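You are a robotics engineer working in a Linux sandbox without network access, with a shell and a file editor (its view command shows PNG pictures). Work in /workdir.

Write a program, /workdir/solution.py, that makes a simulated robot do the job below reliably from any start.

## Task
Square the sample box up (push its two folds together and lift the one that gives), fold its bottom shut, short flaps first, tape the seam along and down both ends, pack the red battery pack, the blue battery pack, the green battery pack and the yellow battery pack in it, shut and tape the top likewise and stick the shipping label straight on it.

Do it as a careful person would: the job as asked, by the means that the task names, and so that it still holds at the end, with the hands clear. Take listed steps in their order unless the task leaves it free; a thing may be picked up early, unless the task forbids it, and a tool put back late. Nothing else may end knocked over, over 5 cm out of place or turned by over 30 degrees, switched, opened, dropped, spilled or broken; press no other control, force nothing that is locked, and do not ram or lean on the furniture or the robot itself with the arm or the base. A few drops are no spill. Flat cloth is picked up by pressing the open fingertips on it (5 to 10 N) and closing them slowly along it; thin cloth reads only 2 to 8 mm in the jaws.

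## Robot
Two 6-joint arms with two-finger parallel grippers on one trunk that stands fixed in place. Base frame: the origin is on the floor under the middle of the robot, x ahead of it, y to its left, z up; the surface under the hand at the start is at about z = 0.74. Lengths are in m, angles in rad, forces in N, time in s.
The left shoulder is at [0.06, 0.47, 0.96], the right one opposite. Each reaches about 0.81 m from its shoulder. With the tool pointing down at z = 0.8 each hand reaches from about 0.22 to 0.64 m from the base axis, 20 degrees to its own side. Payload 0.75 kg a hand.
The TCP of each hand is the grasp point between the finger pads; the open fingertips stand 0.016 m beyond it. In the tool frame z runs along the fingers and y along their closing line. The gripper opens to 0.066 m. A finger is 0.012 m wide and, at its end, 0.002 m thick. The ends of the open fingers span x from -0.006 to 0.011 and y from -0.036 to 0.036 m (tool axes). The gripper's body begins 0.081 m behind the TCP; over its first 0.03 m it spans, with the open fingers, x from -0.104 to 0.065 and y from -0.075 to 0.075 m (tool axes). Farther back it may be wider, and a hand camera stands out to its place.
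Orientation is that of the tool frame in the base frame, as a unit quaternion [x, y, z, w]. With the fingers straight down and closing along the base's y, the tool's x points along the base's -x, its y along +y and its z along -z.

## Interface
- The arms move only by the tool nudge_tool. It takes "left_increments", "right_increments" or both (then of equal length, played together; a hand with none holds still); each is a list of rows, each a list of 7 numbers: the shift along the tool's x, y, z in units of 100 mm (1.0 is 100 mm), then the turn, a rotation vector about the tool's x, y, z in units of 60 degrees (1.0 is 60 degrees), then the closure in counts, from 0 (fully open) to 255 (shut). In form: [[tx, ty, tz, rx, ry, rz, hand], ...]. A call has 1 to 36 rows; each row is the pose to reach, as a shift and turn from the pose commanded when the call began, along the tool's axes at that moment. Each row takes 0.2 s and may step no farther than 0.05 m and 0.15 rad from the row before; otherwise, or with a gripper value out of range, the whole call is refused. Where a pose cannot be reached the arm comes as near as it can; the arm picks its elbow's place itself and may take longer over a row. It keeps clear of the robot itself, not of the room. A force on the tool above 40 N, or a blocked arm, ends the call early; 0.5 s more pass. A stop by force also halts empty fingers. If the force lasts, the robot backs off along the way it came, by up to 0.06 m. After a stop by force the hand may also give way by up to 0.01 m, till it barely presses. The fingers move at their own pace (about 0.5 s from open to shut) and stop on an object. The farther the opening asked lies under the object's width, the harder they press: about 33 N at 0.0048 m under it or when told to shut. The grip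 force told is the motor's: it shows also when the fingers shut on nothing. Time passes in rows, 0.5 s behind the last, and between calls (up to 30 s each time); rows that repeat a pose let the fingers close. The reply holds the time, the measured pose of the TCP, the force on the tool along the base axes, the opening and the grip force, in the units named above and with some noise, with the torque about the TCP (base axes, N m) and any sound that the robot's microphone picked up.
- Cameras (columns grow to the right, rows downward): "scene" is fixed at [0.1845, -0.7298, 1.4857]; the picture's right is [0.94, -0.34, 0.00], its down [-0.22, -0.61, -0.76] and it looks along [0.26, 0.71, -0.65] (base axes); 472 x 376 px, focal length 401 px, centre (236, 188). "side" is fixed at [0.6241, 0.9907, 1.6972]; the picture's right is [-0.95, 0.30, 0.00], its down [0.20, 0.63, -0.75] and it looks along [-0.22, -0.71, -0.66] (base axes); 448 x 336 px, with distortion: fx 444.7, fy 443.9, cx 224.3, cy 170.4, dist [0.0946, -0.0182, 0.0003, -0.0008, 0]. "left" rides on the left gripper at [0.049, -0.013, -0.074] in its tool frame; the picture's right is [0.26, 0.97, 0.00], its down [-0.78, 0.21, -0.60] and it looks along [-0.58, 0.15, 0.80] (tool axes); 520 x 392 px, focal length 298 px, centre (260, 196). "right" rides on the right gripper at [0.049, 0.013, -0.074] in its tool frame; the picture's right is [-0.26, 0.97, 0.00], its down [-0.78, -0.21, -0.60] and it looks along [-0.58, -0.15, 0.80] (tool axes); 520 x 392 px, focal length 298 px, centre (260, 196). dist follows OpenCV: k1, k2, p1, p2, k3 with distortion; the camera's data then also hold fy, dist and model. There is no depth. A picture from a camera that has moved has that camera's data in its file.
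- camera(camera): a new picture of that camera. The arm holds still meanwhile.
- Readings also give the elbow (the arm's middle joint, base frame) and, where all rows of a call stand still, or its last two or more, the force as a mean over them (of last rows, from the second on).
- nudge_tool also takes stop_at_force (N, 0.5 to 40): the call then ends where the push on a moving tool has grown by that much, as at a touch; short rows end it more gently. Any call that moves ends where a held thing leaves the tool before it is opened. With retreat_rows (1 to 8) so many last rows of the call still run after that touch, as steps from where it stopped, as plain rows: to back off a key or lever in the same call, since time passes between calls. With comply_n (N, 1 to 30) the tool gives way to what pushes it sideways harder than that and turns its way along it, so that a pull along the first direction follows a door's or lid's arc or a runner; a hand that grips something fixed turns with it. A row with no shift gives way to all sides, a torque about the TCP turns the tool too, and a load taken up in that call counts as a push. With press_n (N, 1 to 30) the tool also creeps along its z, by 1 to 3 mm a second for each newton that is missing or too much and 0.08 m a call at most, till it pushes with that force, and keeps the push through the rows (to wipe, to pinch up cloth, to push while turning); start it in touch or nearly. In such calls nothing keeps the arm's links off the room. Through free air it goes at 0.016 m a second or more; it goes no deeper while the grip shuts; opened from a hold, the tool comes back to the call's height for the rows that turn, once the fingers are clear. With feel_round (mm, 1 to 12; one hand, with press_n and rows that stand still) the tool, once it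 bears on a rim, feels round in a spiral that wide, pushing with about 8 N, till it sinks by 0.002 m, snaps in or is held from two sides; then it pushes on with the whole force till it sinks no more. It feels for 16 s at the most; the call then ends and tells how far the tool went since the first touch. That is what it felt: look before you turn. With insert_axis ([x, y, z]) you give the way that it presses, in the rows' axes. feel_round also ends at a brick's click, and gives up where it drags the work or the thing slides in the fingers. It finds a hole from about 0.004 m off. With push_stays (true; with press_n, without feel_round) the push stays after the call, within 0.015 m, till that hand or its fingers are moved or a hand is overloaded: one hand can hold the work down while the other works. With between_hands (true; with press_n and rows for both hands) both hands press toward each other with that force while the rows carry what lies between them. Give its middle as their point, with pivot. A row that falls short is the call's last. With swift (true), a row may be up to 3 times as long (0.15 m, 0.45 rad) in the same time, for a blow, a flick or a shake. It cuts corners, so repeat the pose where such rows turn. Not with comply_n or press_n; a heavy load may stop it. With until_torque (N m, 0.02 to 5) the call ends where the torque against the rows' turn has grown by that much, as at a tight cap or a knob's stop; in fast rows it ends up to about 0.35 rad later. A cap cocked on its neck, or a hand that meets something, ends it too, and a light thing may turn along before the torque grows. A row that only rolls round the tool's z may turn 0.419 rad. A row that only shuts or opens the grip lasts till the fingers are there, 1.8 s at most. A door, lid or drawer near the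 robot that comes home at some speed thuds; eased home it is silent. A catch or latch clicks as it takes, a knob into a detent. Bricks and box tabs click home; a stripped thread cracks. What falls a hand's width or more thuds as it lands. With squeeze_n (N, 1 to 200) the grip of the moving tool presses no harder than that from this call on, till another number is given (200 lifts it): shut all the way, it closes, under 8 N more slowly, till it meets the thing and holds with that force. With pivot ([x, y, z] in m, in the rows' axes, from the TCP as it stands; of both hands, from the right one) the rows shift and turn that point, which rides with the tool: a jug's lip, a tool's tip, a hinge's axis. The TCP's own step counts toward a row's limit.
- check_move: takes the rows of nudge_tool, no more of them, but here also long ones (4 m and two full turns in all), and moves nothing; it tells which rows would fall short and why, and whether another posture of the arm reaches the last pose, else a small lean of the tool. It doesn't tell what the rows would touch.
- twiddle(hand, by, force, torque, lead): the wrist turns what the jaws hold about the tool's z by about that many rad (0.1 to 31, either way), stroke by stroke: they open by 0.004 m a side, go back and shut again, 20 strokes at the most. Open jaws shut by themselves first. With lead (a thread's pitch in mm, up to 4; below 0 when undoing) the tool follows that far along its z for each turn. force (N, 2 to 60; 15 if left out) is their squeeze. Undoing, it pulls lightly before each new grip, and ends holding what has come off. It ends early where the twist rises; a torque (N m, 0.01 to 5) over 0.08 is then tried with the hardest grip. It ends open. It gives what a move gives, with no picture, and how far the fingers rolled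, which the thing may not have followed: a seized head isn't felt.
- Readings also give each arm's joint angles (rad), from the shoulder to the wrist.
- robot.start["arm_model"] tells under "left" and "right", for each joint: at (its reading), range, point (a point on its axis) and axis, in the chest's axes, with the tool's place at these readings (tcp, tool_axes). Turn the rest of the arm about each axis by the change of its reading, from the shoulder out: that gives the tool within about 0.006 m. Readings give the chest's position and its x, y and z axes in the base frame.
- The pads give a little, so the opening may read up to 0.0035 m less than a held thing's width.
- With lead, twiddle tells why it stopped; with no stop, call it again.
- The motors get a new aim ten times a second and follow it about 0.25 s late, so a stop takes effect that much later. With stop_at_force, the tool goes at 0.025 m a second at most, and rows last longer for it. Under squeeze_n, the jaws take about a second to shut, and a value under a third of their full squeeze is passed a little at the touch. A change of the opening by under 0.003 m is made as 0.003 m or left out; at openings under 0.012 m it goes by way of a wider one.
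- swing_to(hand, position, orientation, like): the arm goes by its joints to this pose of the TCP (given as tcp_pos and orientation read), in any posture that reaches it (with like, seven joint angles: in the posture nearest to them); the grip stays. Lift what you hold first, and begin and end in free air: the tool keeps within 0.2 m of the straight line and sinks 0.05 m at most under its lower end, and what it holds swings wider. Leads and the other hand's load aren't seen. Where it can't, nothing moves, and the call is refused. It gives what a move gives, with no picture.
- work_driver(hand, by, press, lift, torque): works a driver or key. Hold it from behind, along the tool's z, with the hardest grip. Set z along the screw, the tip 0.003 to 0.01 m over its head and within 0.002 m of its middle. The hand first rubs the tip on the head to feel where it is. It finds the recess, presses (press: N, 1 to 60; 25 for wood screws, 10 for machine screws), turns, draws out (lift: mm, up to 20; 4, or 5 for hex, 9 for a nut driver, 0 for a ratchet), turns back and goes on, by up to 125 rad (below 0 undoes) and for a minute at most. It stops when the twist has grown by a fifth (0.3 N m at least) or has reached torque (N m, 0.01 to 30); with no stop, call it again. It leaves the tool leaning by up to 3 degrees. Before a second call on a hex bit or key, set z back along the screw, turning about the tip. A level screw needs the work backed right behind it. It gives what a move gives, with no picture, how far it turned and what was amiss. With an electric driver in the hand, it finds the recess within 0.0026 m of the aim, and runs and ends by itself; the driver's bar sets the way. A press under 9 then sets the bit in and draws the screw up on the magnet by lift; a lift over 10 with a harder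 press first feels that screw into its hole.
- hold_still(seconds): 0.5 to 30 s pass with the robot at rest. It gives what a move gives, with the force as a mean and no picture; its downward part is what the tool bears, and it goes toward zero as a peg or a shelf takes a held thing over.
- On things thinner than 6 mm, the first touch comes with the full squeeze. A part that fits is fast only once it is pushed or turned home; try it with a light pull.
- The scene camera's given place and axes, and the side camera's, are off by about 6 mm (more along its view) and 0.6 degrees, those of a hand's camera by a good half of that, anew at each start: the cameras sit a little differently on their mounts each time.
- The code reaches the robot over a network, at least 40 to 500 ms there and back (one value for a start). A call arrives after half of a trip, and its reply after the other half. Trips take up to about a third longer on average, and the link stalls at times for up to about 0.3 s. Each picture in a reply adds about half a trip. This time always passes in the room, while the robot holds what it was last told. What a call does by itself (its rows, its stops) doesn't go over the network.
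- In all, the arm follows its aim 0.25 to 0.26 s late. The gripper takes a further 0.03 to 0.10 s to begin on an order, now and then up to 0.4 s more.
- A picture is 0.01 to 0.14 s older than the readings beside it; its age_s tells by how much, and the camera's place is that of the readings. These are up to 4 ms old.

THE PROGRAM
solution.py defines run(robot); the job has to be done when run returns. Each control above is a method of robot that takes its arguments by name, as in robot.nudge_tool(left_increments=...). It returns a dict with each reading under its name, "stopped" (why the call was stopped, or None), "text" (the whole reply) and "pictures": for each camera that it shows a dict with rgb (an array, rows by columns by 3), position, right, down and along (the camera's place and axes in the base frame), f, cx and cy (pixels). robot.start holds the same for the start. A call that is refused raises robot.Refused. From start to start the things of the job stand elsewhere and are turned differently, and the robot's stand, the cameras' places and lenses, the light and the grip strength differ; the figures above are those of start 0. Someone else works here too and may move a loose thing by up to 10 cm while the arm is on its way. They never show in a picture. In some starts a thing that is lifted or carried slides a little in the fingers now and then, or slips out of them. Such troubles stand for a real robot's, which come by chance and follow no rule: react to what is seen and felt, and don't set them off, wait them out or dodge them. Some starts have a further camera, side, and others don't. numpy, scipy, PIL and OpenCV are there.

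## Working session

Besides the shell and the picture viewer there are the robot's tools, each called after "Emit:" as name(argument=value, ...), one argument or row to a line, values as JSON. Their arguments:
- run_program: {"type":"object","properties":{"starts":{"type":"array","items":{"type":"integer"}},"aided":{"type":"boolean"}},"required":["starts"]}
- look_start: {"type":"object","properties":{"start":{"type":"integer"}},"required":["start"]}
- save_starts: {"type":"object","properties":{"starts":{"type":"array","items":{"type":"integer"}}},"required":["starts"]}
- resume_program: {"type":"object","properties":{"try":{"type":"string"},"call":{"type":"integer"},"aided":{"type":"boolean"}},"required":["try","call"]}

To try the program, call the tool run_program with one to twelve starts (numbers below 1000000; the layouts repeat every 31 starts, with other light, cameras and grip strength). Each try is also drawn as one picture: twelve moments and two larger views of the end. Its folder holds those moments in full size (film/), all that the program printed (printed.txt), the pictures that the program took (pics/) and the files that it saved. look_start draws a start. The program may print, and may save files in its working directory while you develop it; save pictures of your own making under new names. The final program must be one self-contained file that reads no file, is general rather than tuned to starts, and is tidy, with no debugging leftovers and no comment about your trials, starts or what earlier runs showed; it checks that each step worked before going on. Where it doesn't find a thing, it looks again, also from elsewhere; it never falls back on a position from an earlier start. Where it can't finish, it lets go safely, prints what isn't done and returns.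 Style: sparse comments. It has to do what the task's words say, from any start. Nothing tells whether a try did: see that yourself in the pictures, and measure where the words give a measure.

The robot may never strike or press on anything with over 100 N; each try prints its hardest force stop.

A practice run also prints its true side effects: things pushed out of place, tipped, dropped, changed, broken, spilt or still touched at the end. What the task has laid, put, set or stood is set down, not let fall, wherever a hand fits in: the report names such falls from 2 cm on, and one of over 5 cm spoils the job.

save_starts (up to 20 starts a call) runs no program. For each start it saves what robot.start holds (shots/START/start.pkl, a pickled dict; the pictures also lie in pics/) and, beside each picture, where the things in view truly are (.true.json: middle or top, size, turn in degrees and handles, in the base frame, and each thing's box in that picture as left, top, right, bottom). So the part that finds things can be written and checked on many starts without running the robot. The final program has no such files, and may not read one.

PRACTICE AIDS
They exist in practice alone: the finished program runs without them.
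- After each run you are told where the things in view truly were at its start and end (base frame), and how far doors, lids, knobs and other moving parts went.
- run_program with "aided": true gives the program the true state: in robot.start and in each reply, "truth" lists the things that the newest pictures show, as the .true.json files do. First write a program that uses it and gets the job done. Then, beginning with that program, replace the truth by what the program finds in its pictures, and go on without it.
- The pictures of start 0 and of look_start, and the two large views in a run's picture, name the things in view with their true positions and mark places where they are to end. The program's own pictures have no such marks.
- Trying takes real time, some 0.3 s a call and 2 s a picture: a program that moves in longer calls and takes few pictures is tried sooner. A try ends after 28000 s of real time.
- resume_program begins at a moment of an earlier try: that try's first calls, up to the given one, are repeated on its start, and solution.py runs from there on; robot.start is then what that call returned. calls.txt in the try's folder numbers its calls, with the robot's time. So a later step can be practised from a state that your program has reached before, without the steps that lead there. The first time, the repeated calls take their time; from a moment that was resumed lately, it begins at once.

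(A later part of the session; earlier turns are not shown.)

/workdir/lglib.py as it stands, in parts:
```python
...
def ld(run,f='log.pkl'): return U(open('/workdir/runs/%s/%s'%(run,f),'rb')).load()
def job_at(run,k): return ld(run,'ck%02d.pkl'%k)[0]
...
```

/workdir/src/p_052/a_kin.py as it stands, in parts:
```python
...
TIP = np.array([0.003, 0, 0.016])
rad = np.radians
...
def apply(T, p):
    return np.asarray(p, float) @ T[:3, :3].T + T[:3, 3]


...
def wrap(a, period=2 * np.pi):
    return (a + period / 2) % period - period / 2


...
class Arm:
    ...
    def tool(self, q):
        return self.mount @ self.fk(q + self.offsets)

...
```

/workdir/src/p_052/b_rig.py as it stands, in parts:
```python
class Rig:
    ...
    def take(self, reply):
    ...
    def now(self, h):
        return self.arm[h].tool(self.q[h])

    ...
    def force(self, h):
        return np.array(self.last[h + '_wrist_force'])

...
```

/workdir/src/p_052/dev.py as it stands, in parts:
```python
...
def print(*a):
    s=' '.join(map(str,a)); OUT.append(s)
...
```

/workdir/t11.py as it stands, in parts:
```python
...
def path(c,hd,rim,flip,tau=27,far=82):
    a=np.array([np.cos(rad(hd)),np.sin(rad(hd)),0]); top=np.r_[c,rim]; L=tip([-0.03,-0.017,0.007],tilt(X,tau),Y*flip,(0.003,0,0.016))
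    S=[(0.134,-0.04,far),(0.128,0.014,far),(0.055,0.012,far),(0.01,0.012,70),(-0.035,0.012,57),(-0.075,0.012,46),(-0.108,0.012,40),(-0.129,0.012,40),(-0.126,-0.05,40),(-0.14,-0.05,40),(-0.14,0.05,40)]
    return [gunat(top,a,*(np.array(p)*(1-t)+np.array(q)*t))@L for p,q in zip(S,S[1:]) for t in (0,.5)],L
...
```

View /workdir/v/a.png

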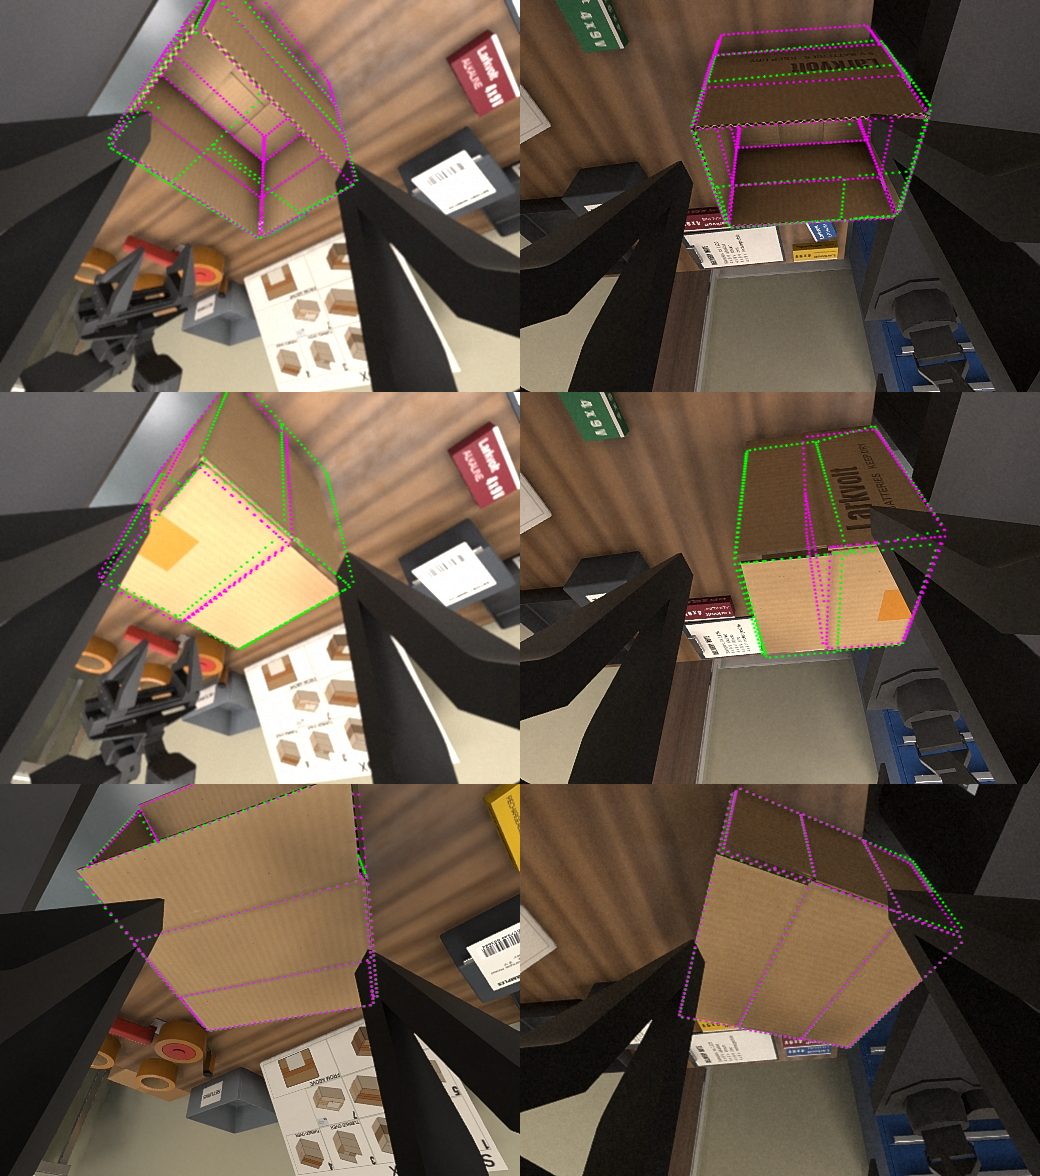

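```bash
cd /workdir; cat > t37.py <<'EOF'
exec(open('lglib.py').read())
for run in sorted(os.path.basename(os.path.dirname(f)) for p in sys.argv[1:] for f in glob.glob('runs/%s*/log.pkl'%p)):
    L,F=ld(run); rig=job_at(run,1).rig; s=''
    E=[i for i,e in enumerate(L) if e['call']=='hold_still' and len(e['where'])>1 and e['where'][1].startswith('bend_box')]
    for i in E:
      for e in L[i-4:i+2]:
        T={t['name'][11:]:t for t in e['reply'].get('truth') or []}
        rig.take(e['reply']); N=rig.now('right'); m=(N[:3,3]-rig.arm['right'].tool(e['goal']['right'])[:3,3])*1000; p=apply(N,TIP-0.033*Y)
        if 'right wall' in T:
            a=T['right wall']['now']; s+=' | %d h%.0f F%d,%d'%(a,(p[2]-0.7436-0.15*np.sin(rad(a)))*1000,*rig.force('right')[1:])
        else: s+=' | ? m%d z%.0f F%d,%d'%(m[2],(p[2]-0.7436)*1000,*rig.force('right')[1:])
      print(run,s); s=''
EOF
python3 t37.py 050 051 052
```

```text
050_start0  | ? m0 z138 F-1,0 | ? m2 z135 F-3,-1 | ? m5 z124 F-3,0 | ? m7 z105 F-2,0 | ? m7 z105 F-2,0 | ? m6 z222 F0,-2
050_start2  | 91 h-1 F-2,11 | 106 h-0 F0,6 | 120 h-0 F-1,4 | 134 h1 F-2,2 | 135 h1 F-1,2 | 90 h71 F1,-1
050_start4  | 93 h-1 F-3,15 | 109 h-1 F0,8 | 122 h-0 F-1,4 | 135 h0 F-2,3 | 135 h0 F-1,2 | 89 h69 F0,-1
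050_start8  | ? m12 z149 F-1,11 | ? m11 z143 F-1,6 | ? m11 z129 F-1,4 | ? m12 z110 F0,3 | ? m11 z109 F0,2 | ? m6 z222 F0,-1
051_start0  | ? m12 z149 F-2,13 | ? m11 z143 F0,7 | ? m9 z128 F-1,4 | ? m9 z107 F-1,2 | ? m9 z107 F-2,2 | ? m4 z220 F0,-1
051_start1  | 91 h-1 F-2,11 | 107 h-1 F-1,7 | 121 h-0 F-1,3 | 133 h0 F0,3 | 133 h0 F0,2 | 88 h72 F0,-1
051_start11  | 91 h-1 F0,14 | 107 h-1 F0,8 | 121 h-1 F0,5 | 135 h0 F-2,4 | 135 h0 F-1,3 | 89 h71 F0,-1
051_start12  | 90 h-1 F-2,17 | 106 h-0 F2,13 | 125 h0 F-1,4 | 135 h0 F-6,11 | 135 h0 F-5,10 | 90 h66 F0,-1
051_start5  | ? m11 z148 F-2,14 | ? m11 z143 F0,11 | ? m11 z129 F0,5 | ? m8 z106 F-4,4 | ? m8 z106 F-3,4 | ? m2 z218 F0,-1
051_start6  | 89 h-0 F-3,15 | 105 h-0 F0,11 | 119 h0 F1,7 | 135 h1 F-3,5 | 135 h1 F-3,5 | 90 h69 F0,0
051_start7  | 92 h-1 F-2,16 | 107 h-1 F1,12 | 120 h0 F0,6 | 135 h0 F-6,10 | 135 h0 F-4,8 | 90 h67 F0,-2
051_start9  | 92 h-2 F-2,14 | 106 h-2 F0,8 | 120 h-2 F-1,5 | 135 h-1 F-2,3 | 135 h-1 F-3,2 | 90 h68 F0,-1
052_start0  | ? m12 z149 F-2,13 | ? m12 z144 F0,9 | ? m12 z130 F0,6 | ? m9 z107 F-3,3 | ? m9 z107 F-3,3 | ? m5 z220 F0,-1
052_start11  | 91 h-1 F-2,15 | 106 h-1 F0,10 | 120 h-0 F1,6 | 135 h0 F-3,6 | 135 h0 F-3,6 | 90 h68 F0,-1
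052_start14  | 90 h-2 F-2,16 | 106 h-2 F0,11 | 119 h-1 F0,7 | 135 h-1 F-5,8 | 135 h-1 F-5,6 | 90 h66 F0,-1
052_start15  | ? m12 z149 F-2,13 | ? m11 z143 F-1,7 | ? m9 z128 F0,2 | ? m10 z108 F0,2 | ? m10 z108 F-1,1 | ? m6 z223 F0,-1
052_start16  | ? m12 z149 F-1,11 | ? m11 z143 F-1,6 | ? m10 z129 F-2,3 | ? m10 z108 F-2,2 | ? m9 z108 F-1,1 | ? m5 z221 F0,-1
052_start17  | 91 h-1 F-2,14 | 106 h-1 F0,9 | 121 h-0 F0,6 | 135 h0 F-4,4 | 135 h0 F-4,4 | 90 h68 F0,0
052_start22  | 91 h-0 F-1,15 | 106 h-0 F0,9 | 120 h0 F0,6 | 135 h-0 F-4,5 | 135 h-0 F-3,4 | 103 h72 F0,-2
052_start23  | 91 h-1 F-2,16 | 106 h-1 F0,10 | 120 h-0 F1,6 | 135 h0 F-4,7 | 135 h0 F-4,6 | 91 h67 F0,-2
052_start5  | ? m11 z148 F-2,14 | ? m10 z142 F0,9 | ? m9 z128 F0,5 | ? m8 z106 F-4,4 | ? m8 z106 F-1,3 | ? m1 z217 F0,-1
```

```bash
cd /workdir; cat > t38.py <<'EOF'
exec(open('lglib.py').read())
for run in sorted(os.path.basename(os.path.dirname(f)) for p in sys.argv[1:] for f in glob.glob('runs/%s*/log.pkl'%p)):
    L,F=ld(run); rig=job_at(run,1).rig; s=''
    for i,e in enumerate(L):
        if e['call']=='nudge_tool' and len(e['where'])>1 and e['where'][1].startswith('tip_box') and len(e['args'].get('left_increments',[]))>24 and np.linalg.norm(e['push']['left'])>3:
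            T={t['name'][11:]:np.array(t['centre']) for t in e['reply'].get('truth') or [] if 'centre' in t}; rig.take(e['reply'])
            v=None
            for a,b in (('left wall','right wall'),('back top flap','back wall'),('left top flap','left wall'),('right top flap','right wall'),('front top flap','')):
                if a in T and b in T: v=T[a]-T[b]; break
            s+=' | %s %s F%d,%d'%(e['where'][0][:5],'?' if v is None else '%.0f'%wrap(np.degrees(np.arctan2(v[0],v[2])),90),rig.force('left')[1],rig.force('right')[1])
    print(run,s)
EOF
python3 t38.py 04 050 051 052 2>&1 | grep '|' | tail -40
```

```text
(no output)
```

```bash
cd /workdir; python3 t38.py 050 051 052 2>&1 | tail -40
```

```text
050_start0 
050_start2  | stand 34 F7,-7 | lay_o 0 F4,-5 | set_u -1 F7,-8
050_start4  | stand 18 F8,-7 | lay_o 0 F5,-5 | set_u 1 F9,-9
050_start8  | stand -38 F6,-4 | lay_o 0 F3,-3 | set_u -1 F9,-8
051_start0  | stand -40 F7,-7
051_start1 
051_start10 
051_start11  | stand 34 F7,-6
051_start12  | stand 37 F6,-6
051_start3 
051_start5  | stand -29 F7,-7
051_start6  | stand -29 F6,-5
051_start7  | stand -27 F6,-5
051_start9  | stand -17 F8,-7
052_start0  | stand -14 F5,-4
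052_start11  | stand -45 F6,-5 | lay_o 0 F2,-3 | set_u -0 F9,-9
052_start14  | stand -38 F8,-7
052_start15  | stand 21 F8,-7
052_start16  | stand 0 F6,-5
052_start17  | stand -11 F6,-6 | lay_o 42 F6,-6 | lay_o -3 F3,-3 | set_u 0 F3,-3 | set_u -2 F4,-3 | set_u -7 F4,-4 | set_u -1 F3,-3
052_start22 
052_start23  | stand 0 F11,-10 | lay_o 0 F3,-4 | set_u 2 F5,-7
052_start5  | stand -23 F8,-6
```

```bash
cd /workdir; sed -n '/== 9/,$p' runs/052_start23/out.txt | cut -c1-190 | grep -v "near .* True" | head -75
```

```text
== 9 tape the bottom [347] t=927
  [351] gun k=0 looks=1 share 0.87 at 461.9 -570.2 18.6 0.2 | err -0.4 -1.0 0.2 0.2
  [371] in hand: roller [ 2.9  0.1 -7.2] turn [0.1 2.2 0.2] true: centre [ 1.  2. -2.] handle [ 0.  3. -0.]
   [415] ['tape:1887', 'lay_strip:1956'] heard: snap
  [433] box k=0 looks=1 share 0.51 at 358.5 -42.8 -0.6 -0.0 2.3 95.7 89.5 81.7 89.0 | err 0.1 -0.8 -0.6 -0.8 0.2 5.4 -0.8 -10.0 -2.5
== 10 put the tape gun back [440] t=1210
  [443] gun k=0 looks=1 share 0.89 at 470.8 -569.1 17.6 -0.1 | err -1.5 0.1 0.2 -0.1
== 11 tip the box on its end [444] t=1219
      truth fits badly 0.005
  [463] box k=0 looks=1 share 0.46 at 348.5 -44.2 -1.3 -2.1 -0.8 7.5 1.3 -2.8 -10.2 | err -0.1 -1.8 -0.6 -1.9 -1.3 6.4 1.6 -2.8 nan
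== 12 set the box upright [464] t=1285
  [483] box k=0 looks=1 share 0.58 at 369.3 2.6 1.6 -1.2 -2.2 1.2 -0.5 -0.5 -0.7 | err 0.0 -0.2 -0.1 -1.2 0.0 0.1 -0.2 -0.5 -1.0
== 13 place the box for packing [484] t=1363
== 14 spread the top flaps [485] t=1363
  [500] box k=1 looks=1 share 0.68 at 368.7 2.3 1.8 -1.3 -2.3 -42.2 -43.3 -0.5 -0.9 | err 0.2 -0.2 0.1 -1.3 0.2 1.9 1.0 -0.5 -1.2
== 15 pack the red battery pack [501] t=1414
  [507] box k=0 looks=1 share 0.67 at 368.5 2.0 1.7 -1.4 -2.3 -42.2 -41.9 -1.3 -0.7 | err -0.1 -0.6 0.0 -1.4 0.3 1.9 2.4 -1.3 -1.0
  [513] red k=0 looks=1 share 0.85 at 591.1 -299.3 -89.8 -0.5 | err -1.0 -1.2 -0.2 -0.5
== 16 pack the blue battery pack [539] t=1509
  [545] box k=0 looks=1 share 0.69 at 368.5 1.2 1.7 -1.4 -2.3 -42.1 -42.1 -0.9 -0.7 | err -0.1 -0.4 -0.0 -1.4 -0.2 1.9 2.2 -0.9 -1.0
  [551] blue k=0 looks=1 share 0.95 at 307.7 221.1 33.5 -0.5 | err -0.4 0.5 0.0 -0.5
== 17 pack the green battery pack [576] t=1597
  [582] box k=0 looks=1 share 0.70 at 368.6 1.2 1.7 -1.3 -2.3 -42.0 -42.2 -1.3 -0.5 | err 0.1 -0.4 0.0 -1.3 -0.1 2.0 2.1 -1.3 -0.8
  [588] green k=0 looks=1 share 0.91 at 305.9 220.3 31.4 -1.0 | err -0.2 -0.3 -0.1 -1.0
== 18 pack the yellow battery pack [612] t=1685
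  [618] box k=0 looks=1 share 0.70 at 368.6 1.4 1.6 -0.8 -2.4 -42.0 -42.2 -0.5 -0.6 | err 0.1 -0.2 -0.0 -0.8 -0.2 2.0 2.0 -0.5 -0.9
  [624] yellow k=0 looks=1 share 0.96 at 304.3 219.5 30.7 -0.1 | err 0.2 -0.1 0.2 -0.1
== 19 fold the short top flaps [651] t=1779
  [669] box k=0 looks=1 share 0.67 at 368.7 1.3 2.0 0.2 -2.1 -42.7 -42.7 92.4 82.2 | err 0.3 -0.3 0.3 0.2 0.1 1.2 1.5 2.2 -1.7
  [685] box k=0 looks=1 share 0.70 at 368.3 1.3 1.9 0.0 -2.0 -42.5 -42.6 93.0 86.9 | err -0.2 -0.3 0.2 0.0 0.2 1.4 1.6 1.4 -4.1
== 20 fold the long top flaps [686] t=1873
  [702] box k=0 looks=1 share 0.70 at 368.6 1.1 1.4 -0.7 -2.3 48.4 49.9 94.1 87.2 | err 0.0 -0.5 -0.3 -0.7 -0.2 0.3 0.9 2.6 -3.7
== 21 tape the top [703] t=1924
  [707] gun k=0 looks=1 share 0.93 at 472.1 -570.1 17.4 -0.0 | err -0.2 -1.0 -0.1 -0.0
  [727] in hand: roller [-0.8  1.  -0.9] turn [0.1 0.1 0.5] true: centre [-0.  1. -0.] handle [ 0.  2. -1.]
  [731] near box False share 0.65 moved 5.0 0.7 0.1 0.4
  [734] box k=0 looks=1 share 0.77 at 372.3 1.2 1.4 -1.9 -3.1 46.4 47.6 94.1 81.8 | err 3.7 -0.3 -0.3 -1.8 -0.9 -1.7 -1.4 2.6 -9.1
   [774] ['tape:1887', 'lay_strip:1956'] heard: snap
  [790] box k=0 looks=1 share 0.56 at 368.2 1.2 1.5 -1.3 -2.4 83.9 60.8 82.9 84.6 | err -0.1 -0.3 -0.2 -1.2 -0.2 -6.4 -29.5 -8.5 -6.2
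trouble: the tape does not hold the seam and both ends
  [800] box k=0 looks=1 share 0.50 at 368.2 1.3 1.4 -1.3 -2.2 83.8 60.3 82.6 79.5 | err -0.1 -0.3 -0.3 -1.3 -0.1 -6.5 -30.0 -8.8 -11.3
  [804] gun k=0 looks=1 share 0.88 at 479.8 -572.4 17.5 0.2 | err 0.5 -0.3 0.1 0.2
  [823] in hand: roller [-1.7  1.5 -7. ] turn [-0.4  1.6  0.5] true: centre [-2.  0.  2.] handle [-2.  2.  0.]
   [866] ['tape:1887', 'lay_strip:1956'] heard: snap
  [884] box k=1 looks=1 share 0.56 at 370.2 -1.4 1.8 -2.0 -2.2 50.5 59.5 84.7 80.7 | err -0.1 -0.4 -0.1 -1.9 0.4 -39.8 -30.8 -6.7 -10.1
trouble: the tape does not hold the seam and both ends
  [894] box k=0 looks=1 share 0.51 at 370.1 -1.6 2.0 -1.2 -2.3 6.3 59.6 82.5 79.8 | err -0.2 -0.7 0.0 -1.2 0.4 -84.0 -30.7 -8.9 -11.0
  [898] gun k=0 looks=1 share 0.78 at 485.1 -572.4 17.1 -0.0 | err -0.2 -0.4 0.7 -0.0
  [917] in hand: roller [-1.   1.3 -6.6] turn [-0.4  1.7  0.5] true: centre [-2.  2.  0.] handle [-1.  2.  1.]
   [961] ['tape:1887', 'lay_strip:1956'] heard: snap
  [979] box k=0 looks=1 share 0.52 at 372.8 -5.9 2.5 -1.7 -2.5 51.5 60.9 84.9 79.6 | err -0.6 -0.5 -0.2 -1.7 0.1 -38.8 -29.4 -6.5 -11.1
trouble: the tape does not hold the seam and both ends
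  [989] box k=0 looks=1 share 0.55 at 373.1 -6.2 2.7 -1.3 -2.3 6.2 59.4 82.8 79.9 | err -0.3 -0.8 -0.0 -1.3 0.4 -84.1 -30.9 -8.6 -10.8
  [1007] box k=1 looks=1 share 0.50 at 373.4 -6.3 2.7 -1.1 -2.3 2.1 47.4 82.9 82.3 | err 0.0 -0.9 -0.0 -1.0 0.4 -88.2 -42.9 -8.5 -8.4
  [1023] box k=0 looks=1 share 0.53 at 373.5 -6.2 2.7 -0.5 -2.1 2.4 47.3 82.6 79.9 | err 0.1 -0.8 -0.0 -0.5 0.6 -87.9 -43.0 -8.8 -10.8
  [1041] box k=2 looks=1 share 0.52 at 373.6 -6.2 2.7 -0.5 -2.2 2.2 47.4 83.0 81.0 | err 0.2 -0.8 -0.0 -0.5 0.5 -88.1 -42.9 -8.4 -9.7
  [1058] box k=2 looks=1 share 0.51 at 373.2 -6.2 2.7 -0.6 -2.2 1.6 47.7 82.9 80.9 | err -0.1 -0.9 -0.1 -0.6 0.4 -88.7 -42.6 -8.5 -9.8
trouble: the box does not come to its place
FAILED Trouble('four attempts have failed') [('attempt', 1162)]
```

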